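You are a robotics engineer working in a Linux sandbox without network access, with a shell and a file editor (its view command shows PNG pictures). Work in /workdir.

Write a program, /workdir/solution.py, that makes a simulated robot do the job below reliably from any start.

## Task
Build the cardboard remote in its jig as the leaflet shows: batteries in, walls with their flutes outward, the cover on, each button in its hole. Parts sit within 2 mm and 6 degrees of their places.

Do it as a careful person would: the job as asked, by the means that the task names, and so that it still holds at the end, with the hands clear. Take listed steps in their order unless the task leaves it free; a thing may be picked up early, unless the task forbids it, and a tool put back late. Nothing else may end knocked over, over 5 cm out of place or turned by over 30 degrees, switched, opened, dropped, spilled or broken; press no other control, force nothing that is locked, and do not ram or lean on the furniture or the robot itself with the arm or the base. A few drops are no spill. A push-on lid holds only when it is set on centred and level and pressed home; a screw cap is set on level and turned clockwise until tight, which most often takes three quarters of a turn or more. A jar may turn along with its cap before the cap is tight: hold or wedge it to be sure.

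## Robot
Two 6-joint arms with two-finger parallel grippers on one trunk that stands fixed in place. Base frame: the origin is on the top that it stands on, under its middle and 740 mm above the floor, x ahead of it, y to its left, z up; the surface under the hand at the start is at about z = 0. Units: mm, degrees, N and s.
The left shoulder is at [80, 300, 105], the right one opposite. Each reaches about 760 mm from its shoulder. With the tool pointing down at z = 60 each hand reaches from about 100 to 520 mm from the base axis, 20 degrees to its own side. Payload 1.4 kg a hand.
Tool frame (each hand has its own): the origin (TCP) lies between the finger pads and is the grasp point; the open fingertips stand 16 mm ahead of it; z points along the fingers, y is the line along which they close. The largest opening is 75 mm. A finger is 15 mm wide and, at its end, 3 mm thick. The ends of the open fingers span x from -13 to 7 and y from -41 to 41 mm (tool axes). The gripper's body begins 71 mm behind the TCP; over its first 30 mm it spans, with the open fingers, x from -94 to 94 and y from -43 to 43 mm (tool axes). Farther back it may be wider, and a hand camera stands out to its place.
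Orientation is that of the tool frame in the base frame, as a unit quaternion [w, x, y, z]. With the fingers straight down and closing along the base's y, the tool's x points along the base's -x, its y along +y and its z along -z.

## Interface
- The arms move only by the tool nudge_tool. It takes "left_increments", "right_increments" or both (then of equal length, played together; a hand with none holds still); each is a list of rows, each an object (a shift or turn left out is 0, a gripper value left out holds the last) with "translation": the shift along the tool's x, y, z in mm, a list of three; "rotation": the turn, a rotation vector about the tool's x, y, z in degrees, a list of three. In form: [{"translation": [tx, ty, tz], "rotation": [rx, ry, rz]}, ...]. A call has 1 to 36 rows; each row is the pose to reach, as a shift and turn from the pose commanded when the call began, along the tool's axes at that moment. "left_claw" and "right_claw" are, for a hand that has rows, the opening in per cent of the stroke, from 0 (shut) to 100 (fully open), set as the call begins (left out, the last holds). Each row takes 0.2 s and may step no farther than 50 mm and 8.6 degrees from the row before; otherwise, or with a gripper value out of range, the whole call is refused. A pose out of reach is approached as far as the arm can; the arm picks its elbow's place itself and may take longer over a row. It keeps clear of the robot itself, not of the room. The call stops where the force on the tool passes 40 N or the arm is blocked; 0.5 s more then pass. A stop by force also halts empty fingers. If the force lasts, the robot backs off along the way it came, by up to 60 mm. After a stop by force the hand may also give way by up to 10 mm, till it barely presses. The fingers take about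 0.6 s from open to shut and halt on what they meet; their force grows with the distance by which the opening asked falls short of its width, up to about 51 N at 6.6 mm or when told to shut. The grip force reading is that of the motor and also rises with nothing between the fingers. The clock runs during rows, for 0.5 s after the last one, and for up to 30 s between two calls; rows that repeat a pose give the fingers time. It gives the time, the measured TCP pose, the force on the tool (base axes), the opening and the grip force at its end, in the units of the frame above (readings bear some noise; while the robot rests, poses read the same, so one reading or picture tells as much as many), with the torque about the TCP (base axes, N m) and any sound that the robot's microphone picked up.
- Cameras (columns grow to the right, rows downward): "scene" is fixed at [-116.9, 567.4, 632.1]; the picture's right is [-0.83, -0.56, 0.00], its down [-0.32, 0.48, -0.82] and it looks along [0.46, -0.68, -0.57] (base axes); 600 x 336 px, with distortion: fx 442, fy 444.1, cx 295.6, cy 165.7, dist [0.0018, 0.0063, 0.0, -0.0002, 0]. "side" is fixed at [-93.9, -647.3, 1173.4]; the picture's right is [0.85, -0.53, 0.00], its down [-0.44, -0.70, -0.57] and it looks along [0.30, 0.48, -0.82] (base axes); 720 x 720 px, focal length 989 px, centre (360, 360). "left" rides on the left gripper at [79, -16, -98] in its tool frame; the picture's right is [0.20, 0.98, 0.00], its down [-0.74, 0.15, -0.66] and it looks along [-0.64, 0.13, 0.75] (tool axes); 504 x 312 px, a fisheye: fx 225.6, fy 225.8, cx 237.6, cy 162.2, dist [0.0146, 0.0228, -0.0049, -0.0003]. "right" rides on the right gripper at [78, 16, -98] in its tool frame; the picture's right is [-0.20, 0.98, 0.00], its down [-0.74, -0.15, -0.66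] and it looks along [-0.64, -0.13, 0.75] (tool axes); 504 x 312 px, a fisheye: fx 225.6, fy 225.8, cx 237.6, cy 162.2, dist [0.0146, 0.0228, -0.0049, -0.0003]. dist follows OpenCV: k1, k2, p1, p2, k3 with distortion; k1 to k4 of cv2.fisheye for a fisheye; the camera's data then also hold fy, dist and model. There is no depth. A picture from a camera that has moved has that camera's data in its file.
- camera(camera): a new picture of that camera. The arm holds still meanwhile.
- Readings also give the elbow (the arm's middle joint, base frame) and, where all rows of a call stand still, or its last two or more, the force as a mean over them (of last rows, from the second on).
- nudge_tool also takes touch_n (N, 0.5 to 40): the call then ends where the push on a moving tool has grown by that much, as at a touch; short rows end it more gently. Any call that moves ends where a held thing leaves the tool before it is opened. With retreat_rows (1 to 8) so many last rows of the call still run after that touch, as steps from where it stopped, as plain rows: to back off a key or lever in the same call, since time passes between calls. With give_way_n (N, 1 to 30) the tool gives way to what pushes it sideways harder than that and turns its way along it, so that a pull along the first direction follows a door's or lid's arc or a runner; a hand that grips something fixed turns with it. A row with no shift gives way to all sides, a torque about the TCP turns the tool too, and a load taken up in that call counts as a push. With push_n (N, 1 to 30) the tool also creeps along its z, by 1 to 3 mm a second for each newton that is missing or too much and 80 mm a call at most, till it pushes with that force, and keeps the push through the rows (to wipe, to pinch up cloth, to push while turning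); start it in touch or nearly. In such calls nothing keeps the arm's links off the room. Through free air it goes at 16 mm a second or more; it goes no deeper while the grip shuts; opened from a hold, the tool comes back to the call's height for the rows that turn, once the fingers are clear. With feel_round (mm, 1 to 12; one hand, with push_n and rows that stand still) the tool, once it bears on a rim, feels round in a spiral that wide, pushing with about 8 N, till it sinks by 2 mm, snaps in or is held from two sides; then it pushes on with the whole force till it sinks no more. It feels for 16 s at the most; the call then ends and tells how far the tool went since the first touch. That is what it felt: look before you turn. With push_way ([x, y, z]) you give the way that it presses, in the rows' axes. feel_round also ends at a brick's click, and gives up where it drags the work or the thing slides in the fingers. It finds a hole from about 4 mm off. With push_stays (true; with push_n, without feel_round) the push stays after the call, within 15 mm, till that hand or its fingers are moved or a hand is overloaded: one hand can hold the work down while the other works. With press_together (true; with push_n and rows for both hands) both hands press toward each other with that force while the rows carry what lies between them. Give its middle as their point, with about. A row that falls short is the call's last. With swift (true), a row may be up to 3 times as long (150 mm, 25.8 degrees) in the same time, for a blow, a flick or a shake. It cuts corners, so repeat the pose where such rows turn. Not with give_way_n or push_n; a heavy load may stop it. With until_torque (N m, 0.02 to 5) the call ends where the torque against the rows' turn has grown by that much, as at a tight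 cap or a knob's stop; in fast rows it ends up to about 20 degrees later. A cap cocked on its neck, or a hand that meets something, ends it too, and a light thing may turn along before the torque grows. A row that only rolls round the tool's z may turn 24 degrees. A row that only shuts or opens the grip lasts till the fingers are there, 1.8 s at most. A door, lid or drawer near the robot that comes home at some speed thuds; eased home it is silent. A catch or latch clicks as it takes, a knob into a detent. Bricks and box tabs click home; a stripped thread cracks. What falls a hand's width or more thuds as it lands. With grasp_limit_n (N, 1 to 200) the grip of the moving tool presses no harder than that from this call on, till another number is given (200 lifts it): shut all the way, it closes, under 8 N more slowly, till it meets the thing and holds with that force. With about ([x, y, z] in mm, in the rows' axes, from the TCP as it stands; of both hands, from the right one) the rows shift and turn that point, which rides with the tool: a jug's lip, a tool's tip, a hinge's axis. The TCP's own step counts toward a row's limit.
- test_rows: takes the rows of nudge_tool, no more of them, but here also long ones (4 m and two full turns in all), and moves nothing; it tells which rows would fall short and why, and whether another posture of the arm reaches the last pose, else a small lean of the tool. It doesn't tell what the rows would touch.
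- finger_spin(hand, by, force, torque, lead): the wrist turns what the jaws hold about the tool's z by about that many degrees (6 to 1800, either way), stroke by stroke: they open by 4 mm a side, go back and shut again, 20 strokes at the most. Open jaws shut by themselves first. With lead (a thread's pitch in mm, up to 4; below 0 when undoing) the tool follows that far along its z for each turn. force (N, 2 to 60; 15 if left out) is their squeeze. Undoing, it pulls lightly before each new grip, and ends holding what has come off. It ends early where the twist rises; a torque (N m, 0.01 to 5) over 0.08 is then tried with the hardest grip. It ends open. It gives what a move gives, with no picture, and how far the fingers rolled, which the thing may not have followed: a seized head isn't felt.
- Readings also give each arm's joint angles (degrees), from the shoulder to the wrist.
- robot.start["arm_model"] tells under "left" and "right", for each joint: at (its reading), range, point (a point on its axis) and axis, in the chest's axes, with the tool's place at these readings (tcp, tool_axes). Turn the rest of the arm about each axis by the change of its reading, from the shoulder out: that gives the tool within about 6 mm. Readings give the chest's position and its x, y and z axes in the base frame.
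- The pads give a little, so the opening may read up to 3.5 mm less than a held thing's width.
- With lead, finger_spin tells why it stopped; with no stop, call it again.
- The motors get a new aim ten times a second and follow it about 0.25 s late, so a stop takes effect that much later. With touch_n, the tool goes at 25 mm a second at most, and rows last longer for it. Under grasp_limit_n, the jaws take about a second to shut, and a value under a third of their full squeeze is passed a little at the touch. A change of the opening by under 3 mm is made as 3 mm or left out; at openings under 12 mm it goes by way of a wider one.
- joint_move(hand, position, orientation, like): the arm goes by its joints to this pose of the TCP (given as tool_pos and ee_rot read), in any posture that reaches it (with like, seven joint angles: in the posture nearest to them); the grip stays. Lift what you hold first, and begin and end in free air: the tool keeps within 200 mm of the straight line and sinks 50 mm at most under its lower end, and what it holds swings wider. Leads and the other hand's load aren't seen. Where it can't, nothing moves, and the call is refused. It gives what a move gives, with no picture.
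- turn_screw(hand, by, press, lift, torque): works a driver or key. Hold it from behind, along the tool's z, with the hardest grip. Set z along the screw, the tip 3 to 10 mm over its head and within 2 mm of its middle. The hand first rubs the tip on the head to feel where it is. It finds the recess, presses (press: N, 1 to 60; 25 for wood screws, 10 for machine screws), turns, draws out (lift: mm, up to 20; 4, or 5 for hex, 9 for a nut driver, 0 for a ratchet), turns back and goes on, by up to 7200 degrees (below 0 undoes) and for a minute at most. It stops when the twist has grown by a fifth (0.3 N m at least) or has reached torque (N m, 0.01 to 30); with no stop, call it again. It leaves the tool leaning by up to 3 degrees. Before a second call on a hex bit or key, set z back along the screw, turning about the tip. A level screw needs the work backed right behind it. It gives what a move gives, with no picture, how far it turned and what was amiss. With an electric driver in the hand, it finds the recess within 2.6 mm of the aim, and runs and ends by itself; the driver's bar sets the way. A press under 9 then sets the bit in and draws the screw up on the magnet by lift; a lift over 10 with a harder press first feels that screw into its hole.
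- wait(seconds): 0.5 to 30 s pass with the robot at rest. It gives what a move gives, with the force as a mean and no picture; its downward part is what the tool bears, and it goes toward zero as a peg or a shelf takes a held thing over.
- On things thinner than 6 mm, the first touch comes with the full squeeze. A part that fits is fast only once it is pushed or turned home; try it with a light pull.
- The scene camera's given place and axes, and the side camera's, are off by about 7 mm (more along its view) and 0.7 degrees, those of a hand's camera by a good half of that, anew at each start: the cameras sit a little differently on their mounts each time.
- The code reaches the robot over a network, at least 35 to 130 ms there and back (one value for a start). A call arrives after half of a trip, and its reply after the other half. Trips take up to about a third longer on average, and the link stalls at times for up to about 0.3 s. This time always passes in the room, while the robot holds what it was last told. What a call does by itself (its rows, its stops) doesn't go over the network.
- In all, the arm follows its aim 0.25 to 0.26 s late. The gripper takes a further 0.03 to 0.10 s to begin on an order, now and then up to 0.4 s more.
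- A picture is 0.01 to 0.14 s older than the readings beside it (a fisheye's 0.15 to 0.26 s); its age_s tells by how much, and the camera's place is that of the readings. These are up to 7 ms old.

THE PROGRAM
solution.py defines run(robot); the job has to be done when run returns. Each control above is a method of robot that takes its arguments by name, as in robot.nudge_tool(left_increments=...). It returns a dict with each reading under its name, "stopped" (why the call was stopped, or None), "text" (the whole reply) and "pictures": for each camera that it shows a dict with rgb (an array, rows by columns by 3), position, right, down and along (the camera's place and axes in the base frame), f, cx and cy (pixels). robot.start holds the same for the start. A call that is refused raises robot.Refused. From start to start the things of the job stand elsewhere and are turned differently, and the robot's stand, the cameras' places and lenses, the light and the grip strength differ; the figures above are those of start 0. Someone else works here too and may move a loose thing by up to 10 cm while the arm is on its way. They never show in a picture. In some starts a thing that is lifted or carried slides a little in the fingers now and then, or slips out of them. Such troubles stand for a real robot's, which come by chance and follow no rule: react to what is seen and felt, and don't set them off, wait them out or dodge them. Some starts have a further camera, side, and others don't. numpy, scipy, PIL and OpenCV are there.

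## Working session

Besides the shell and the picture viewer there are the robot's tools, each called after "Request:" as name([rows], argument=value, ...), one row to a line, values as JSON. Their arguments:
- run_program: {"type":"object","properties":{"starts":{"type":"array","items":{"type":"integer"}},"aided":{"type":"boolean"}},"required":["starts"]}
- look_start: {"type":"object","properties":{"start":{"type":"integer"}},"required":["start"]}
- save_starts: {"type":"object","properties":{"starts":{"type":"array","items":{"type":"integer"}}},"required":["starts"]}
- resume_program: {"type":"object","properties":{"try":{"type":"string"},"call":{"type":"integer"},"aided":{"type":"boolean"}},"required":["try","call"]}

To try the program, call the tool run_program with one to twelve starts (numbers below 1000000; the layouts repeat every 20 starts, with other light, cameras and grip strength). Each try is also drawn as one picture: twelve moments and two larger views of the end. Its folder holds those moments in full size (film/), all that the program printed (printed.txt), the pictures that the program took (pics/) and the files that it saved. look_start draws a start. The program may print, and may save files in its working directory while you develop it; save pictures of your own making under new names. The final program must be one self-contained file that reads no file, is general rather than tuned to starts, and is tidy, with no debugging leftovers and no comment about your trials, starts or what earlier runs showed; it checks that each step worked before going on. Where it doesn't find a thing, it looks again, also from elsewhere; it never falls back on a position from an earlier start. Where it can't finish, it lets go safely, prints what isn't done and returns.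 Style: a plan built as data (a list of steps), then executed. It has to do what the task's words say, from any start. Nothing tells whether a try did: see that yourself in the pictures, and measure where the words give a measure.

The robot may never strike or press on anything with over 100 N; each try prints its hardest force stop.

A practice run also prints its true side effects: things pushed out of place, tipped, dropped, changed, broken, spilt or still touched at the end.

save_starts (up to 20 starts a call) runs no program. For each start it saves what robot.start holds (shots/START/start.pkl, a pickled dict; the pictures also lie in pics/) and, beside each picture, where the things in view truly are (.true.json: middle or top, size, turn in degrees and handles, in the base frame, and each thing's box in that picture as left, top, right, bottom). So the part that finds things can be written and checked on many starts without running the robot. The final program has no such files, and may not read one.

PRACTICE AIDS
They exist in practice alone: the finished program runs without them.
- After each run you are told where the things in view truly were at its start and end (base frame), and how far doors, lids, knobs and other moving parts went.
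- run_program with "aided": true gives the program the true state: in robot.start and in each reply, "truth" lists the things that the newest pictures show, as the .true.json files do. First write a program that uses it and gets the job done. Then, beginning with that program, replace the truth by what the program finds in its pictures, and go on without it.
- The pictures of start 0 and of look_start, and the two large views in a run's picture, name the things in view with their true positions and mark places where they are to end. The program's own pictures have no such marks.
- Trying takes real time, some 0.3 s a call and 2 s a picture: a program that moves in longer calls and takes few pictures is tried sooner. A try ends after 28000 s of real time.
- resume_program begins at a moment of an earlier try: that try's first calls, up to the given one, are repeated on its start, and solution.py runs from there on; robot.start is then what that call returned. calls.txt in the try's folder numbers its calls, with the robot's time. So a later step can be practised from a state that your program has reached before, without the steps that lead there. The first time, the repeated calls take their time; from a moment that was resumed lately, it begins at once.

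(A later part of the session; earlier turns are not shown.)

View /workdir/tmp/a.png

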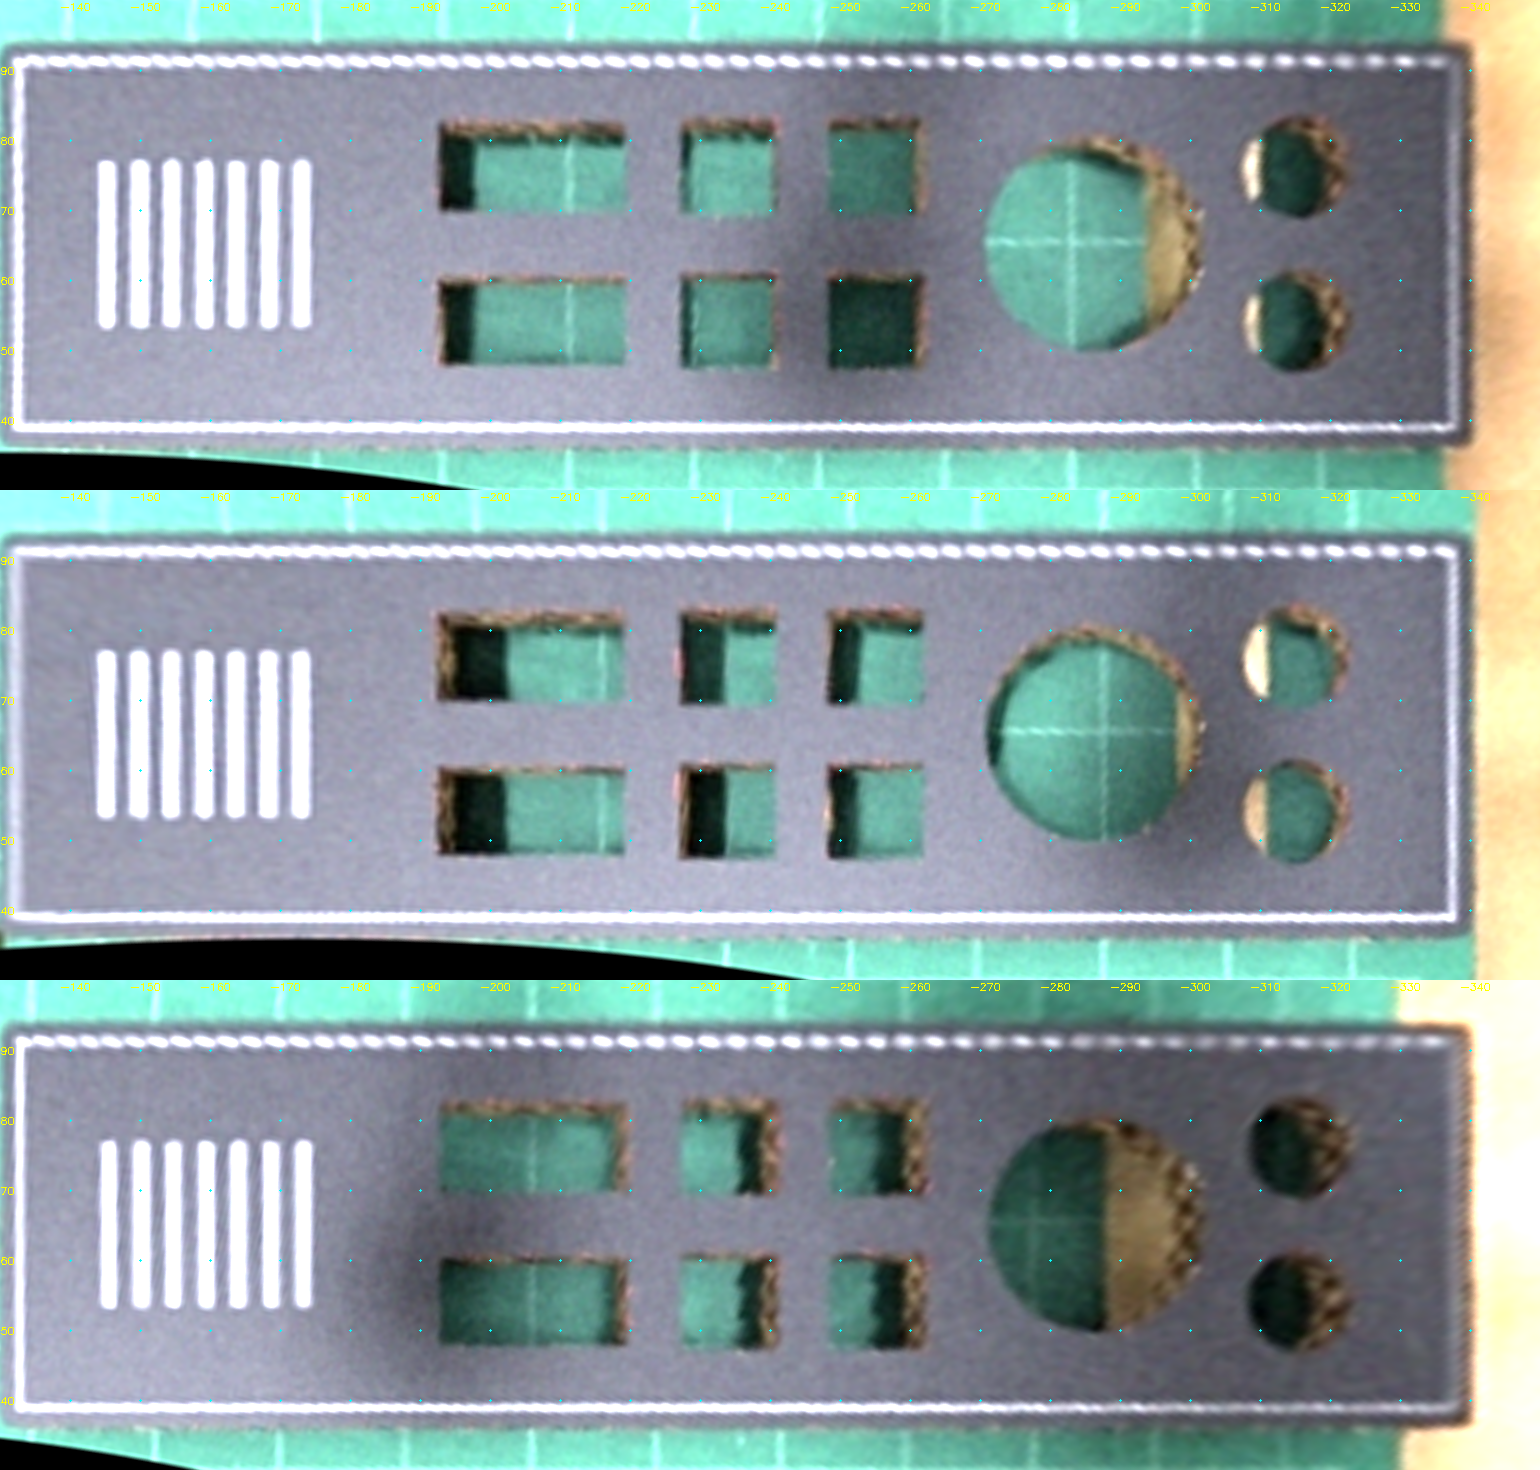

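```bash
cd /workdir && ls -la . src exp tmp runs && cat src/10_head.py src/20_view.py
```

```text
.:
total 72
drwxr-xr-x  9 agent agent  4096 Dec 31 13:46 .
drwxr-xr-x 22 root  root   4096 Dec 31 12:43 ..
drwxr-xr-x  2 agent agent  4096 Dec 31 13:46 exp
drwxr-xr-x  2 agent agent  4096 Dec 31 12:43 pics
drwxr-xr-x 12 agent agent  4096 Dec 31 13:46 runs
drwxr-xr-x 22 agent agent  4096 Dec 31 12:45 shots
-rw-r--r--  1 agent agent 30383 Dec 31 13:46 solution.py
drwxr-xr-x  2 agent agent  4096 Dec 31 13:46 src
drwxr-xr-x  3 agent agent  4096 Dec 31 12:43 start0
drwxr-xr-x  2 agent agent  4096 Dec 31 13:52 tmp

exp:
total 28
drwxr-xr-x 2 agent agent 4096 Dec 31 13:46 .
drwxr-xr-x 9 agent agent 4096 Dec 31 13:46 ..
-rw-r--r-- 1 agent agent 2808 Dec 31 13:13 base.py
-rw-r--r-- 1 agent agent 1561 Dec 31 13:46 devlog.py
-rw-r--r-- 1 agent agent 2738 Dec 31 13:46 e1.py
-rw-r--r-- 1 agent agent 4946 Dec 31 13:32 vis.py

runs:
total 48
drwxr-xr-x 12 agent agent 4096 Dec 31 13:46 .
drwxr-xr-x  9 agent agent 4096 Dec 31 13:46 ..
drwxr-xr-x  3 agent agent 4096 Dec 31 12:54 002_start2
drwxr-xr-x  4 agent agent 4096 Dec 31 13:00 003_start2
drwxr-xr-x  4 agent agent 4096 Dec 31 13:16 004_start22
drwxr-xr-x  4 agent agent 4096 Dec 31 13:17 005_start12
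drwxr-xr-x  4 agent agent 4096 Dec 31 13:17 005_start5
drwxr-xr-x  4 agent agent 4096 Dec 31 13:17 005_start9
drwxr-xr-x  4 agent agent 4096 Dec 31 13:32 006_start5
drwxr-xr-x  4 agent agent 4096 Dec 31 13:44 007_start2
drwxr-xr-x  4 agent agent 4096 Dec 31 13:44 007_start6
drwxr-xr-x  4 agent agent 4096 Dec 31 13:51 008_start5

src:
total 40
drwxr-xr-x 2 agent agent  4096 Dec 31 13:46 .
drwxr-xr-x 9 agent agent  4096 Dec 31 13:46 ..
-rw-r--r-- 1 agent agent  2312 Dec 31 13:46 10_head.py
-rw-r--r-- 1 agent agent 13818 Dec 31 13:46 20_view.py
-rw-r--r-- 1 agent agent  9954 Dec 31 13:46 40_arm.py

tmp:
total 74296
drwxr-xr-x 2 agent agent     4096 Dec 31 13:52 .
drwxr-xr-x 9 agent agent     4096 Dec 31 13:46 ..
-rw-r--r-- 1 agent agent  2483702 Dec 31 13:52 a.png
-rw-r--r-- 1 agent agent   949454 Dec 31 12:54 b.png
-rw-r--r-- 1 agent agent     3014 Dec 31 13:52 ba.py
-rw-r--r-- 1 agent agent 15983677 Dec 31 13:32 cams3.pkl
-rw-r--r-- 1 agent agent 20107842 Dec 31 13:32 cams6.pkl
-rw-r--r-- 1 agent agent 20107994 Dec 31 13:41 cams6b.pkl
-rw-r--r-- 1 agent agent      206 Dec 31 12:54 crop.py
-rw-r--r-- 1 agent agent     2636 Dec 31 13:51 dv.py
-rw-r--r-- 1 agent agent     2446 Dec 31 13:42 fing.pkl
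-rw-r--r-- 1 agent agent     4312 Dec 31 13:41 fing.py
-rw-r--r-- 1 agent agent      906 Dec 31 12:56 odd.py
-rw-r--r-- 1 agent agent      699 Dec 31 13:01 sheet.py
-rw-r--r-- 1 agent agent  3204835 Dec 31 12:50 side0.png
-rw-r--r-- 1 agent agent  3318507 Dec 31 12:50 side12.png
-rw-r--r-- 1 agent agent  3203098 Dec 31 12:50 side16.png
-rw-r--r-- 1 agent agent  3377935 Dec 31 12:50 side4.png
-rw-r--r-- 1 agent agent  3237073 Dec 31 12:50 side8.png
-rw-r--r-- 1 agent agent      197 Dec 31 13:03 t1.py
-rw-r--r-- 1 agent agent      654 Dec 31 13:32 t2.py
-rw-r--r-- 1 agent agent      954 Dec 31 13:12 t3.py
-rw-r--r-- 1 agent agent      704 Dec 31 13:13 t4.py
-rw-r--r-- 1 agent agent      777 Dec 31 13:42 t5.py
-rw-r--r-- 1 agent agent      703 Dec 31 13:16 t6.py
-rw-r--r-- 1 agent agent     1235 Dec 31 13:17 t7.py
-rw-r--r-- 1 agent agent     1670 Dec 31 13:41 t8.py
-rw-r--r-- 1 agent agent      142 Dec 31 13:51 t9.py
"""Builds the cardboard remote in its jig.

Lengths are in mm and angles in degrees. Poses are 4 x 4 matrices. Unless said otherwise they are
given in the kit's frame: its origin is on the table under the jig's middle, x points toward the
leaflet and y toward the battery end. The grid on the cutting mat tells each hand camera where it
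truly is in that frame, which the joints' readings alone do not.
"""
import itertools

import cv2
import numpy as np
from scipy import ndimage
from scipy.spatial.transform import Rotation

MAT_Z = 8.0
MAT_X = (-170.0, 130.0)
MAT_Y = (-350.0, 350.0)
GRID = 20.0
TIP = 16.0


class Trouble(Exception):
    """A step did not work out."""


# ---------------------------------------------------------------- poses

def pose(place=(0, 0, 0), turn=(0, 0, 0)):
    """The pose at a place, turned by a rotation vector."""
    result = np.eye(4)
    result[:3, :3] = cv2.Rodrigues(np.radians(np.asarray(turn, float)))[0]
    result[:3, 3] = place
    return result


def turn_of(matrix):
    return Rotation.from_matrix(matrix[:3, :3]).as_rotvec(degrees=True)


def inverse(frame):
    result = np.eye(4)
    result[:3, :3] = frame[:3, :3].T
    result[:3, 3] = -frame[:3, :3].T @ frame[:3, 3]
    return result


def carry(frame, points):
    return np.asarray(points, float) @ frame[:3, :3].T + frame[:3, 3]


def moved(frame, shift=(0, 0, 0), turn=(0, 0, 0)):
    """The pose shifted, and turned about its own origin, along the outer frame's axes."""
    result = pose(turn=turn) @ frame
    result[:3, 3] = frame[:3, 3] + shift
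    return result


def raised(frame, height):
    return moved(frame, (0, 0, height))


def gap(goal, frame):
    """The shift and turn that bring a pose to the goal, as moved takes them."""
    return np.r_[goal[:3, 3] - frame[:3, 3], turn_of(goal[:3, :3] @ frame[:3, :3].T)]


def tool_pose(place, yaw, lean=0.0):
    """Fingers down, the camera looking along the heading yaw, the fingers leaning that way."""
    return pose(place, (0, 0, yaw)) @ pose(turn=(0, 180 - lean, 0))


def heading(vector):
    return np.degrees(np.arctan2(vector[1], vector[0]))


def wrapped(angle, period=360.0):
    return (angle + period / 2) % period - period / 2


def unit(vectors):
    return vectors / (np.linalg.norm(vectors, axis=-1, keepdims=True) + 1e-12)


# ---------------------------------------------------------------- pictures

def sample(image, pixels):
    """The image's values at these (column, row) places, of any array shape."""
    flat = np.asarray(pixels, np.float32).reshape(-1, 2)
    padded = np.zeros((-(-len(flat) // 1024) * 1024, 2), np.float32)
    padded[:len(flat)] = flat
    values = cv2.remap(image, padded.reshape(-1, 1024, 2), None, cv2.INTER_LINEAR,
                       borderMode=cv2.BORDER_REPLICATE)
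    return values.reshape(len(padded), -1)[:len(flat)].reshape(pixels.shape[:-1] + image.shape[2:])


class View:
    """A hand camera's picture and the pose that it was taken from."""

    def __init__(self, picture, frame):
        self.rgb = np.asarray(picture["rgb"], np.float32)
        self.focal = np.array([picture["f"], picture.get("fy", picture["f"])], float)
        self.centre = np.array([picture["cx"], picture["cy"]], float)
        self.bend = np.r_[np.asarray(picture["dist"], float)[3::-1], 1.0]
        self.frame = frame
        self.on_grid = False

    @property
    def eye(self):
        return self.frame[:3, 3]

    def project(self, points):
        local = (np.asarray(points, float) - self.eye) @ self.frame[:3, :3]
        radius = np.hypot(local[..., 0], local[..., 1]) + 1e-12
        angle = np.arctan2(radius, local[..., 2])
        scale = angle * np.polyval(self.bend, np.minimum(angle, 1.6) ** 2) / radius
        return local[..., :2] * scale[..., None] * self.focal + self.centre

    def rays(self, pixels):
        """Unit vectors through these pixels, in the camera's axes."""
        flat = (np.asarray(pixels, float) - self.centre) / self.focal
        radius = np.hypot(flat[..., 0], flat[..., 1]) + 1e-12
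        angle = radius
        for _ in range(8):
            angle = radius / np.polyval(self.bend, angle ** 2)
        return np.concatenate([flat * (np.sin(angle) / radius)[..., None], np.cos(angle)[..., None]], -1)

    def ground(self, pixels, height):
        """Where the rays through these pixels meet the level plane at that height."""
        rays = self.rays(pixels) @ self.frame[:3, :3].T
        return self.eye + rays * ((height - self.eye[2]) / np.minimum(rays[..., 2:], -1e-3))

    def shows(self, pixels, margin=3):
        size = np.array(self.rgb.shape[1::-1])
        within = np.linalg.norm((pixels - self.centre) / self.focal, axis=-1) < 1.15 - margin / self.focal[0]
        return within & (pixels >= margin).all(-1) & (pixels < size - 1 - margin).all(-1)


def mat_green(rgb):
    red, green, blue = np.moveaxis(rgb, -1, 0)
    return (green > 1.3 * red) & (green > 0.95 * blue) & (blue > 0.95 * red) & (green > 20)


def grid_points(view):
    """Points on the mat's lines: their rays, the normals of the lines' planes, and weights."""
    green = mat_green(cv2.GaussianBlur(view.rgb, (0, 0), 1.0))
    green = cv2.erode(green.astype(np.uint8), np.ones((5, 5), np.uint8)) > 0
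    light = np.log(view.rgb.sum(2) + 30)
    dx, dy, dxx, dxy, dyy = (ndimage.gaussian_filter(light, 1.1, order=order, truncate=5)
                             for order in ((0, 1), (1, 0), (0, 2), (1, 1), (2, 0)))
    crest = green * np.maximum(-(dxx + dyy), 0)
    angle = 0.5 * np.arctan2(-cv2.GaussianBlur(2 * dxy * crest, (0, 0), 2.0),
                             -cv2.GaussianBlur((dxx - dyy) * crest, (0, 0), 2.0))
    nx, ny = np.cos(angle), np.sin(angle)
    curve = dxx * nx * nx + 2 * dxy * nx * ny + dyy * ny * ny
    offset = -(dx * nx + dy * ny) / np.minimum(curve, -1e-6)
    found = green & (curve < -0.012) & (np.abs(offset) < 0.55) & (np.abs(dxx + dyy - curve) < -0.5 * curve)
    across = np.stack([nx[found], ny[found]], 1)
    pixels = np.argwhere(found)[:, ::-1] + across * offset[found][:, None]
    rays = view.rays(pixels)
    planes = unit(np.cross(rays, view.rays(pixels + 0.5 * across[:, ::-1] * (-1, 1))))
    steep = rays @ view.frame[2, :3] < -0.4
    return rays[steep], planes[steep], np.minimum(-curve[found][steep] / 0.04, 1.0)


def square_to_grid(planes, weights, frame):
    """The camera's pose turned so that the seen lines run along x and y."""
    for scale in (0.12, 0.08, 0.06, 0.05, 0.04, 0.04):
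        normals = planes @ frame[:3, :3].T
        ways = np.eye(3)[(np.abs(normals[:, 1]) < np.abs(normals[:, 0])).astype(int)]
        error = (normals * ways).sum(1)
        slope = np.cross(normals, ways)
        weighted = slope.T * weights / (1 + (error / scale) ** 2) ** 2
        frame = moved(frame, turn=-np.degrees(np.linalg.solve(weighted @ slope + np.eye(3), weighted @ error)))
    return frame


def lock_to_grid(rays, planes, weights, frame, focal):
    """The nearest camera pose that lays the points on the grid, and how many of them lie on it."""
    rows = np.arange(len(rays))
    normals = planes @ frame[:3, :3].T
    axis = (np.abs(normals[:, 0]) < np.abs(normals[:, 1])).astype(int)
    weights = weights * (np.abs(normals[rows, 1 - axis]) < 0.2)
    ways = rays @ frame[:3, :3].T
    heights = frame[2, 3] - MAT_Z + np.arange(-20.0, 21.0)
    waves = weights * ways[:, 2] ** 8 * np.exp(-2j * np.pi / GRID * heights[:, None] * ways[rows, axis] / ways[:, 2])
    sums = np.stack([waves[:, axis == a].sum(1) for a in (0, 1)], 1)
    best = np.abs(sums).sum(1).argmax()
    shift = wrapped(GRID / 2 - np.angle(sums[best]) / (2 * np.pi) * GRID - frame[:2, 3], GRID)
    frame = moved(frame, (*shift, heights[best] + MAT_Z - frame[2, 3]))
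    for scale, power in zip((3, 3, 2.5, 2, 2, 1.5, 1.2, 1, 0.7, 0.5, 0.5, 0.5), (12, 10, 8, 6, 4, 3, 2, 1, 0, 0, 0, 0)):
        ways = rays @ frame[:3, :3].T
        start, height = frame[axis, 3], frame[2, 3] - MAT_Z
        lines = (np.floor((start - height * ways[rows, axis] / ways[:, 2]) / GRID) + 0.5) * GRID
        sheets, by_place = np.zeros_like(ways), np.zeros_like(ways)
        sheets[rows, axis], sheets[:, 2] = height, lines - start
        by_place[rows, axis], by_place[:, 2] = -ways[:, 2], ways[rows, axis]
        to_pixels = focal / np.linalg.norm(sheets, axis=1)
        error = (sheets * ways).sum(1) * to_pixels
        slope = np.hstack([by_place, np.radians(np.cross(ways, sheets))]) * to_pixels[:, None]
        weighted = slope.T * weights * np.abs(ways[:, 2]) ** power / (1 + (error / scale) ** 2) ** 2
        step = -np.linalg.solve(weighted @ slope + 1e-3 * np.eye(6), weighted @ error)
        frame = moved(frame, step[:3], step[3:])
    on_line = (np.abs(error) < 0.7) & (weights > 0)
    return frame, min(on_line[axis == 0].sum(), on_line[axis == 1].sum()), on_line.sum() / max((weights > 0).sum(), 1)


def place_by_grid(view, yaws=(0,)):
    """Corrects the view's pose by the mat's grid, up to whole squares, if enough of it shows."""
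    rays, planes, weights = grid_points(view)
    if len(rays) < 200:
        return
    starts = [square_to_grid(planes, weights, moved(view.frame, turn=(0, 0, yaw))) for yaw in yaws]
    best = 0.62
    for start in starts + [view.frame]:
        frame, count, share = lock_to_grid(rays, planes, weights, start, view.focal[0])
        if count > 80 and share > best:
            view.frame, view.on_grid, best = frame, True, share
        if best > 0.85:
            break


def place_on_mat(view):
    """Shifts a view that is locked to the grid by whole squares, so that mat and red pad lie right."""
    xs, ys = np.meshgrid(np.arange(-400, 401, 10.0), np.arange(-400, 401, 10.0))
    cells = np.stack([xs.ravel(), ys.ravel()], 1) + np.round(view.eye[:2] / 10) * 10 + 5
    pixels = view.project(np.c_[cells, np.full(len(cells), MAT_Z)])
    seen = view.shows(pixels) & (sample(view.clear, pixels) > 0.5)
    cells, rgb = cells[seen], sample(cv2.GaussianBlur(view.rgb, (0, 0), 1.0), pixels[seen])
    green = mat_green(rgb)
    red = (rgb[:, 0] > 2.0 * rgb[:, 1]) & (rgb[:, 0] > 50)
    scores = {}
    for shift in itertools.product(np.arange(-240, 241, GRID), np.arange(-400, 401, GRID)):
        x, y = (cells + shift).T
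        mat = (x > MAT_X[0]) & (x < MAT_X[1]) & (y > MAT_Y[0]) & (y < MAT_Y[1])
        base = (np.abs(x) < 30) & (np.abs(y) < 110)
        scores[shift] = (2 * (green & mat & ~base).sum() - (~green & mat & ~base).sum() + (red & base).sum())
    shift = max(scores, key=scores.get)
    view.frame = moved(view.frame, (*shift, 0))
    return scores[shift] > max(green.sum(), 150)


# ---------------------------------------------------------------- the hand as its camera sees it

MOUNTS = {"left": pose((78.7, -16.2, -97.85), (-34.335, -27.958, 74.71)),
          "right": pose((78.7, 16.2, -97.85), (-29.505, -36.24, 96.81))}

# A finger's outline in the tool's frame, y counted from its pad: the back edge, the tip, the outer front edge.
FINGER_OUTLINE = np.array([
    (-47.0, 2.09, -30.0), (-35.3, 1.3, -17.0), (-22.4, 0.34, -3.0), (-13.72, 0.06, 7.0), (-4.8, 0.0, 16.07),
    (5.31, 0.05, 16.03), (6.07, 2.48, 16.0), (5.95, 4.64, 5.0), (5.67, 6.69, -6.13), (6.12, 8.37, -13.81),
    (5.84, 14.66, -28.0), (5.96, 20.49, -42.17)])
# Its sections: z, the back edge's x, the pad's y and the outer face's y.
FINGER_SECTIONS = np.array([(16, -5, 0, 2.6), (5, -16, 0, 4.7), (-14, -33, 1, 8.5), (-30, -47, 2, 15.5),
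                            (-48, -78, 3, 24), (-71, -94, 3, 30)], float)
FINGER_FRONT = 6.0


def finger_points(width, step):
    """Points along both fingers' outlines, the outlines' directions there, and each point's side."""
    points, ways, sides = [], [], []
    for side in (1, -1):
        corners = (FINGER_OUTLINE + (0, width / 2, 0)) * (1, side, 1)
        for start, end in zip(corners[:-1], corners[1:]):
            count = max(2, int(np.linalg.norm(end - start) / step))
            points += [start + (end - start) * (k + 0.5) / count for k in range(count)]
            ways += [unit(end - start)] * count
            sides += [side] * count
    return np.array(points), np.array(ways), np.array(sides)


def edge_normals(view, points, ways):
    pixels = view.project(points)
    return pixels, unit(view.project(points + 0.1 * ways) - pixels)[..., ::-1] * (1, -1)


def peak_offsets(strength, preference, offsets):
    """For each row, the offset of the peak that is preferred most, and its strength."""
    inner = strength[:, 2:-2]
    is_peak = (inner >= strength[:, 1:-3]) & (inner > strength[:, 3:-1])
    score = np.where(is_peak, preference[:, 2:-2], -np.inf)
    rows, best = np.arange(len(strength)), score.argmax(1) + 2
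    before, top, after = (strength[rows, best + k] for k in (-2, 0, 2))
    shift = np.clip(0.5 * (before - after) / np.minimum(before - 2 * top + after, -1e-9), -0.5, 0.5)
    return offsets[best] + 2 * (offsets[1] - offsets[0]) * shift, top * is_peak.any(1)


def find_mount(hand, shots):
    """The camera's pose on the hand, from (picture, opening) pairs, and the share of outline that fits."""
    views = [View(picture, MOUNTS[hand]) for picture, _ in shots]
    greys = [cv2.GaussianBlur(view.rgb.max(2), (0, 0), 0.6) for view in views]
    outlines = [finger_points(width, 1.5) for _, width in shots]

    def outline(index, change):
        points, ways, sides = outlines[index]
        views[index].frame = moved(MOUNTS[hand], change[:3], change[3:])
        pixels, normals = edge_normals(views[index], points, ways)
        return pixels, normals * sides[:, None]

    change = np.zeros(6)
    for spacing in (2.0, 1.0):
        shifts = spacing * np.array(list(itertools.product(range(-6, 7), repeat=3)))
        score = np.zeros(len(shifts))
        for index, grey in enumerate(greys):
            light = np.log(cv2.GaussianBlur(grey, (0, 0), 1.5) + 20)
            normals = outline(index, change)[1]
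            pixels = views[index].project(outlines[index][0] - shifts[:, None])
            score += np.minimum(sample(light, pixels + 2.5 * normals) - sample(light, pixels - 2.5 * normals), 0.5).sum(1)
        change[:3] += shifts[score.argmax()]
    prior = np.array([4, 4, 4, 0.25, 0.25, 0.25]) ** -2.0
    for reach in (4, 3, 2, 2, 2):
        offsets = np.arange(-reach - 2, reach + 2.01, 0.25)
        normal, pull, fits = np.diag(prior), -prior * change, []
        for index, grey in enumerate(greys):
            pixels, normals = outline(index, change)
            profile = sample(grey, pixels[:, None] + normals[:, None] * offsets[:, None])
            rise = profile[:, 12:-4] - profile[:, 4:-12]
            error, strength = peak_offsets(rise, rise / (profile[:, :-16] + 15), offsets[8:-8])
            slope = np.stack([((outline(index, change + 0.01 * e)[0] - pixels) * normals).sum(1) / 0.01
                              for e in np.eye(6)], 1)
            weighted = slope.T * (strength > 10) / (1 + (4 * error / reach) ** 2) ** 2 / 0.4 ** 2
            normal, pull = normal + weighted @ slope, pull + weighted @ error
            fits.append((strength > 10) & (np.abs(error) < 0.6))
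        change += np.linalg.solve(normal, pull)
    return moved(MOUNTS[hand], change[:3], change[3:]), np.concatenate(fits).mean()


def finger_pieces(width):
    """Both fingers as convex pieces, each given by its corners in the tool's frame."""
    rings = [[(x, y + width / 2, z) for x in (back, FINGER_FRONT) for y in (pad, outer)]
             for z, back, pad, outer in FINGER_SECTIONS]
    return [np.array(lower + upper) * (1, side, 1) for side in (1, -1) for lower, upper in zip(rings[:-1], rings[1:])]


def clear_of_hand(view, tool, width):
    """A mask of the pixels that the hand does not cover."""
    mask = np.ones(view.rgb.shape[:2], np.uint8)
    palm = np.array(list(itertools.product((-60, 8), np.linspace(-70, 70, 9), (-62, -90))))
    for corners in finger_pieces(width) + [palm]:
        cv2.fillConvexPoly(mask, cv2.convexHull(np.round(view.project(carry(tool, corners))).astype(np.int32)), 0)
    return cv2.erode(mask, np.ones((3, 3), np.uint8)).astype(np.float32)
```

```bash
cd /workdir && cat src/40_arm.py exp/devlog.py exp/e1.py
```

```text
# ---------------------------------------------------------------- the arms

JOINTS = [0, 1, 3, 4, 5, 6]
# Swinging the joints' aims to and fro by this much frees them from their friction while the tool hardly moves.
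SHAKE = np.array([0.6, 1.2, -1.1, 0.9, 0.8, 0.8])
BACKLASH = np.array([0.15, 0.04, 0.04, 0.06, 0.12, 0.15])
LOCAL_ERROR = 0.12


class Arm:
    """One arm: its kinematics, its commands, and a running estimate of how far its readings are off."""

    def __init__(self, robot, hand):
        self.robot, self.hand = robot, hand
        self.side = 1 if hand == "left" else -1
        model = robot.start["arm_model"][hand]
        chest = np.array(robot.start["chest position"], float)
        self.rest = np.array(model["at"], float)[JOINTS]
        self.limits = np.array(model["range"], float)[JOINTS]
        self.pivots = np.array(model["point"], float)[JOINTS] + chest
        self.axes = unit(np.array(model["axis"], float)[JOINTS])
        self.rest_tool = pose(np.array(model["tcp"]) + chest, turn_of(np.array(model["tool_axes"]).T))
        self.mount = MOUNTS[hand]
        self.base = np.eye(4)
        # The joints' fixed offsets, their offsets near this posture, the links' sag, and the base's shift and yaw.
        self.errors = np.zeros(19)
        self.doubt = np.diag(np.r_[[1.5] * 6, [LOCAL_ERROR] * 6, [0.5] * 3, 15, 15, 1, 3] ** 2)
        self.seen_at = self.rest
        self.aim = None
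        self.shaken = False
        self.note(robot.start)

    # -- kinematics, in the robot's base frame

    def forward(self, angles):
        """The tool's pose at these joint angles, and its change (shift, turn) per degree of each joint."""
        frame, axes, pivots = np.eye(4), [], []
        for axis, pivot, angle in zip(self.axes, self.pivots, angles - self.rest):
            axes.append(frame[:3, :3] @ axis)
            pivots.append(carry(frame, pivot))
            joint = pose(turn=axis * angle)
            joint[:3, 3] = pivot - joint[:3, :3] @ pivot
            frame = frame @ joint
        tool, axes = frame @ self.rest_tool, np.array(axes)
        return tool, np.vstack([np.radians(np.cross(axes, tool[:3, 3] - np.array(pivots))).T, axes.T])

    def solve(self, goal, angles):
        """The joint angles near the given ones that put the tool at the goal, or None."""
        for _ in range(25):
            tool, slope = self.forward(angles)
            error = gap(goal, tool)
            if np.abs(error).max() < 2e-3:
                return angles
            step = np.linalg.solve(slope.T @ slope + 1e-4 * np.eye(6), slope.T @ error)
            angles = angles + step * min(1.0, 25 / np.abs(step).max())
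        return None

    # -- true poses, in the kit's frame

    def offset_terms(self, angles):
        """How the first fifteen error terms add to each joint's angle."""
        upper, fore, hand = np.sin(np.radians(np.cumsum(angles[1:4])))
        sag = np.zeros((6, 3))
        sag[1:4] = np.diag([upper + 0.6 * fore + 0.2 * hand - 1, fore + 0.3 * hand - 1, hand])
        return np.hstack([np.eye(6), np.eye(6), sag])

    def true_base(self):
        return moved(self.base, self.errors[15:18], (0, 0, self.errors[18]))

    def tool_at(self, angles):
        return self.true_base() @ self.forward(angles + self.offset_terms(angles) @ self.errors[:15])[0]

    def angles_for(self, goal, near=None, margin=2.0):
        """The readings at which the tool truly is at the goal, or None if that is out of reach."""
        local = inverse(self.true_base()) @ goal
        if near is None:
            near = self.rest.copy()
            bearing = heading(local[:3, 3] - 45 * local[:3, 0] - 165 * local[:3, 2] - self.pivots[0])
            near[0] = bearing * self.axes[0, 2]
            near[5] = wrapped(heading(-local[:3, 0]) - bearing) * np.sign(self.axes[5, 2])
        angles = self.solve(local, near)
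        if angles is None:
            return None
        angles = angles - self.offset_terms(angles - self.errors[:6]) @ self.errors[:15]
        inside = (angles > self.limits[:, 0] + margin) & (angles < self.limits[:, 1] - margin)
        return angles if inside.all() and angles[2] > 24 else None

    def learn(self, tool):
        """Updates the error terms from a true pose of the tool that its camera gave."""
        keep = np.ones(19)
        keep[6:12] = np.exp(-np.linalg.norm(self.angles - self.seen_at) / 80)
        self.errors *= keep
        self.doubt = self.doubt * np.outer(keep, keep) + np.diag((1 - keep ** 2) * LOCAL_ERROR ** 2)
        self.seen_at = self.angles
        expected, base = self.tool_at(self.angles), self.true_base()
        by_joint = np.kron(np.eye(2), base[:3, :3]) @ self.forward(self.angles)[1]
        by_yaw = np.r_[np.radians(np.cross((0, 0, 1), expected[:3, 3] - base[:3, 3])), 0, 0, 1]
        slope = np.c_[by_joint @ self.offset_terms(self.angles), np.eye(6)[:, :3], by_yaw]
        play = by_joint * BACKLASH * (0.4 if self.shaken else 1.0)
        noise = play @ play.T + np.diag([0.08] * 3 + [0.05] * 3) ** 2
        gain = self.doubt @ slope.T @ np.linalg.inv(slope @ self.doubt @ slope.T + noise)
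        self.errors += gain @ gap(tool, expected)
        self.doubt -= gain @ slope @ self.doubt

    # -- sensing

    def note(self, reply):
        w, x, y, z = reply[self.hand + "_ee_rot"]
        self.reading = pose(reply[self.hand + "_tool_pos"], Rotation.from_quat([x, y, z, w]).as_rotvec(degrees=True))
        coarse = np.array(reply[self.hand + "_joint angles"], float)[JOINTS]
        fine = self.solve(self.reading, coarse)
        self.angles = coarse if fine is None else fine
        self.width = float(reply[self.hand + "_gripper_width"])
        self.tool = self.tool_at(self.angles)

    def picture(self):
        return self.robot.camera(camera=self.hand)["pictures"][self.hand]

    def view_of(self, picture):
        view = View(picture, self.tool @ self.mount)
        view.clear = clear_of_hand(view, self.tool, self.width)
        view.width = self.width
        return view

    def look(self, loaded=False):
        """A new view; it also tells where the tool truly is. A hand that bears on something is loaded."""
        view = self.view_of(self.picture())
        expected = view.frame
        place_by_grid(view)
        if np.linalg.norm(gap(view.frame, expected)[3:]) > 4:
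            view.frame, view.on_grid = expected, False
        view.tool = self.tool = view.frame @ inverse(self.mount)
        if view.on_grid and not loaded:
            self.learn(self.tool)
        return view

    # -- moving

    def take_aim(self):
        """Sets the commanded pose, from which all rows count, to a known one: the present reading."""
        angles = np.clip(self.angles, self.limits[:, 0] + 2, self.limits[:, 1] - 2)
        tool = self.forward(angles)[0]
        x, y, z, w = Rotation.from_matrix(tool[:3, :3]).as_quat()
        self.aim = angles
        try:
            self.note(self.robot.joint_move(hand=self.hand, position=tool[:3, 3].tolist(), orientation=[w, x, y, z],
                                            like=np.insert(angles, 2, 0.0).tolist()))
        except self.robot.Refused:
            self.aim = self.angles

    def play(self, path, opening=None, **options):
        """Goes through these joint angles, one a row."""
        if opening is not None:
            options[self.hand + "_claw"] = float(np.clip(opening / 0.75, 0, 100))
        for first in range(0, len(path), 36):
            back = inverse(self.forward(self.aim)[0])
            steps = [back @ self.forward(angles)[0] for angles in path[first:first + 36]]
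            options[self.hand + "_increments"] = [
                {"translation": step[:3, 3].tolist(), "rotation": turn_of(step).tolist()} for step in steps]
            reply = self.robot.nudge_tool(**options)
            self.note(reply)
            self.aim, options = path[first + len(steps) - 1], {}
            if reply["stopped"]:
                self.take_aim()
                raise Trouble(f"the {self.hand} arm was stopped: {reply['stopped']}")

    def line(self, goal, stride, start=None):
        """Joint angles along the straight way to the goal, a stride apart."""
        angles = self.aim if start is None else start
        origin = self.tool_at(angles)
        way = gap(goal, origin)
        count = int(max(np.linalg.norm(way[:3]) / stride, np.linalg.norm(way[3:]) / min(7.5, 1.5 * stride))) + 1
        path = []
        for share in np.arange(1, count + 1) / count:
            angles = self.angles_for(moved(origin, share * way[:3], share * way[3:]), angles, margin=1.0)
            if angles is None:
                raise Trouble(f"the {self.hand} arm does not reach that far")
            path.append(angles)
        return path

    def shaking(self, path, fade, strength=1.3):
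        """The path with a shake laid over it that dies away over so many further rows."""
        sizes = np.r_[np.full(len(path), strength), np.linspace(strength, 0.5, fade), 0.0]
        path = list(path) + [path[-1]] * (fade + 1)
        return [np.clip(angles + SHAKE * size * (-1) ** row, self.limits[:, 0] + 0.3, self.limits[:, 1] - 0.3)
                for row, (angles, size) in enumerate(zip(path, sizes))]

    def glide(self, goal, stride=20.0, fade=0, opening=None):
        """Goes straight to the goal; with fade it then shakes itself to rest there."""
        path = self.line(goal, stride)
        self.play(path + (self.shaking(path[-1:], fade) if fade else []), opening)
        self.shaken = fade > 0

    def creep(self, goal, stride=1.0, fade=8):
        """Goes slowly and exactly to the goal, shaking all the way."""
        self.play(self.shaking(self.line(goal, stride), fade))
        self.shaken = True

    def set_fingers(self, opening, force=None):
        options = {} if force is None else {"grasp_limit_n": force}
        self.play([self.aim] * (2 if force is None else 5), opening, **options)


# ---- dev logging (not part of the final program)
import pickle, time, traceback
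np.set_printoptions(precision=2, suppress=True, linewidth=200)
LOG=[]; VIEWS=[]; TEXT=[]
def say(*a):
    TEXT.append(f'[{len(LOG)} v{len(VIEWS)-1} t{CLOCK[0]:.0f}] '+' '.join(str(x) for x in a))
CLOCK=[0]
class Spy:
    def __init__(s,r): s.r=r; s.start=r.start; s.Refused=r.Refused; s.truth=r.start.get('truth')
    def __getattr__(s,n):
        def f(**k):
            r=getattr(s.r,n)(**k); CLOCK[0]=r.get('t',CLOCK[0])
            LOG.append((n,{a:(len(b) if 'incr' in a else b) for a,b in k.items()},{a:b for a,b in r.items() if a not in('pictures','text')}))
            if r.get('truth'): s.truth=r['truth']
            extra=[f'{a}: {r[a]}' for a in r if a not in s.start and a not in('taken','truth') and 'joints allow' not in a and 'mean' not in a]
            if extra or r['stopped']: say('REPLY',n,r['stopped'],extra)
            return r
        return f
_look=Arm.look
def _spy_look(self,*a,**k):
    before=self.tool; v=_look(self,*a,**k)
    VIEWS.append(dict(hand=self.hand,rgb=v.rgb.astype(np.uint8),frame=v.frame,tool=v.tool,width=v.width,on_grid=v.on_grid,call=len(LOG),before=before,angles=self.angles,aim=self.aim,shaken=self.shaken,loaded=bool(a or k)))
    return v
Arm.look=_spy_look
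def dump():
    for v in VIEWS: v['png']=cv2.imencode('.png',v.pop('rgb'))[1]
    pickle.dump(LOG,open('log.pkl','wb')); open('say.txt','w').write('\n'.join(TEXT)+'\n')
    for i in range(0,len(VIEWS),40): pickle.dump(VIEWS[i:i+40],open(f'views{i//40:02d}.pkl','wb'))
def setup(arm):
    arm.take_aim()
    arm.glide(tool_pose((240,arm.side*260,130),-arm.side*30),30)
    shots=[(arm.picture(),arm.width)]
    arm.set_fingers(45); shots.append((arm.picture(),arm.width)); shots.append((arm.robot.start['pictures'][arm.hand],75.))
    arm.mount,fit=find_mount(arm.hand,shots); say('mount',gap(arm.mount,MOUNTS[arm.hand]),fit)
    arm.base=pose((-340,-50,0)); arm.tool=arm.tool_at(arm.angles)
    view=arm.view_of(shots[1][0]); place_by_grid(view); ok=place_on_mat(view)
    tool=view.frame@inverse(arm.mount); arm.base=moved(arm.base,gap(tool,arm.tool)[:3]*(1,1,0)); arm.learn(tool); say(view.on_grid,ok,arm.base[:3,3]); arm.tool=arm.tool_at(arm.angles)
def rep(arm,goal,tag,loaded=False):
    b=arm.tool; v=arm.look(loaded) if loaded else arm.look(); say(tag,'err',gap(arm.tool,goal),'innov',gap(arm.tool,b)[:3],v.on_grid,'w',arm.width,LOG[-2][2].get(arm.hand+'_ft_force'))
def job(arm,src,dst,w,force,depth):
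    arm.glide(raised(src,30),25,fade=6,opening=w+14); rep(arm,raised(src,30),'above')
    arm.creep(src,3); rep(arm,src,'at')
    arm.set_fingers(0,force); rep(arm,src,'shut',True)
    arm.creep(raised(src,10),2,fade=0); arm.glide(raised(src,35),10); rep(arm,raised(src,35),'lifted')
    arm.glide(raised(dst,35),20); arm.creep(raised(dst,depth+4),3); rep(arm,raised(dst,depth+4),'hover')
    arm.creep(raised(dst,depth+2),1); rep(arm,raised(dst,depth+2),'hover')
    arm.creep(raised(dst,-2),.5); rep(arm,dst,'down',True)
    for k in range(2):
        if gap(arm.tool,dst)[2]>1.5:
            arm.creep(raised(dst,-4),.2); rep(arm,dst,'down',True)
    arm.creep(dst,1,fade=2)
    arm.set_fingers(w+5); rep(arm,dst,'open',True)
    arm.creep(raised(dst,14),2,fade=0); arm.glide(raised(dst,35),10,opening=60); rep(arm,raised(dst,35),'left')
def run(robot):
    robot=Spy(robot)
    try:
        L,R=Arm(robot,'left'),Arm(robot,'right'); setup(L); setup(R)
        job(L,tool_pose((-65,165,16.2+13),-90),tool_pose((10.3,69.5,17.2+13),-90),10.4,15,5)
        job(L,tool_pose((60,230,32+7),-90),tool_pose((24.5,0,30+7),-90),4,15,4)
        job(L,tool_pose((-5,230,32+7),-90),tool_pose((-24.5,0,30+7),-90),4,15,4)
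        job(L,tool_pose((-85,245,32+9),0),tool_pose((0,-99.5,30+9),0),4,15,4)
        job(L,tool_pose((-85,305,32+9),0),tool_pose((0,99.5,30+9),0),4,15,4)
        L.glide(tool_pose((-60,200,90),-30),25)
        src=tool_pose((65,-240,24+9),90)
        R.glide(raised(src,30),25,fade=6,opening=75); rep(R,raised(src,30),'above'); R.creep(src,3); rep(R,src,'at'); R.set_fingers(0,12); rep(R,src,'shut',True)
        R.glide(raised(src,25),5); rep(R,raised(src,25),'up'); R.glide(tool_pose((-20,-200,90),90),15); rep(R,src,'x')
    except Exception: say(traceback.format_exc())
    dump()
```

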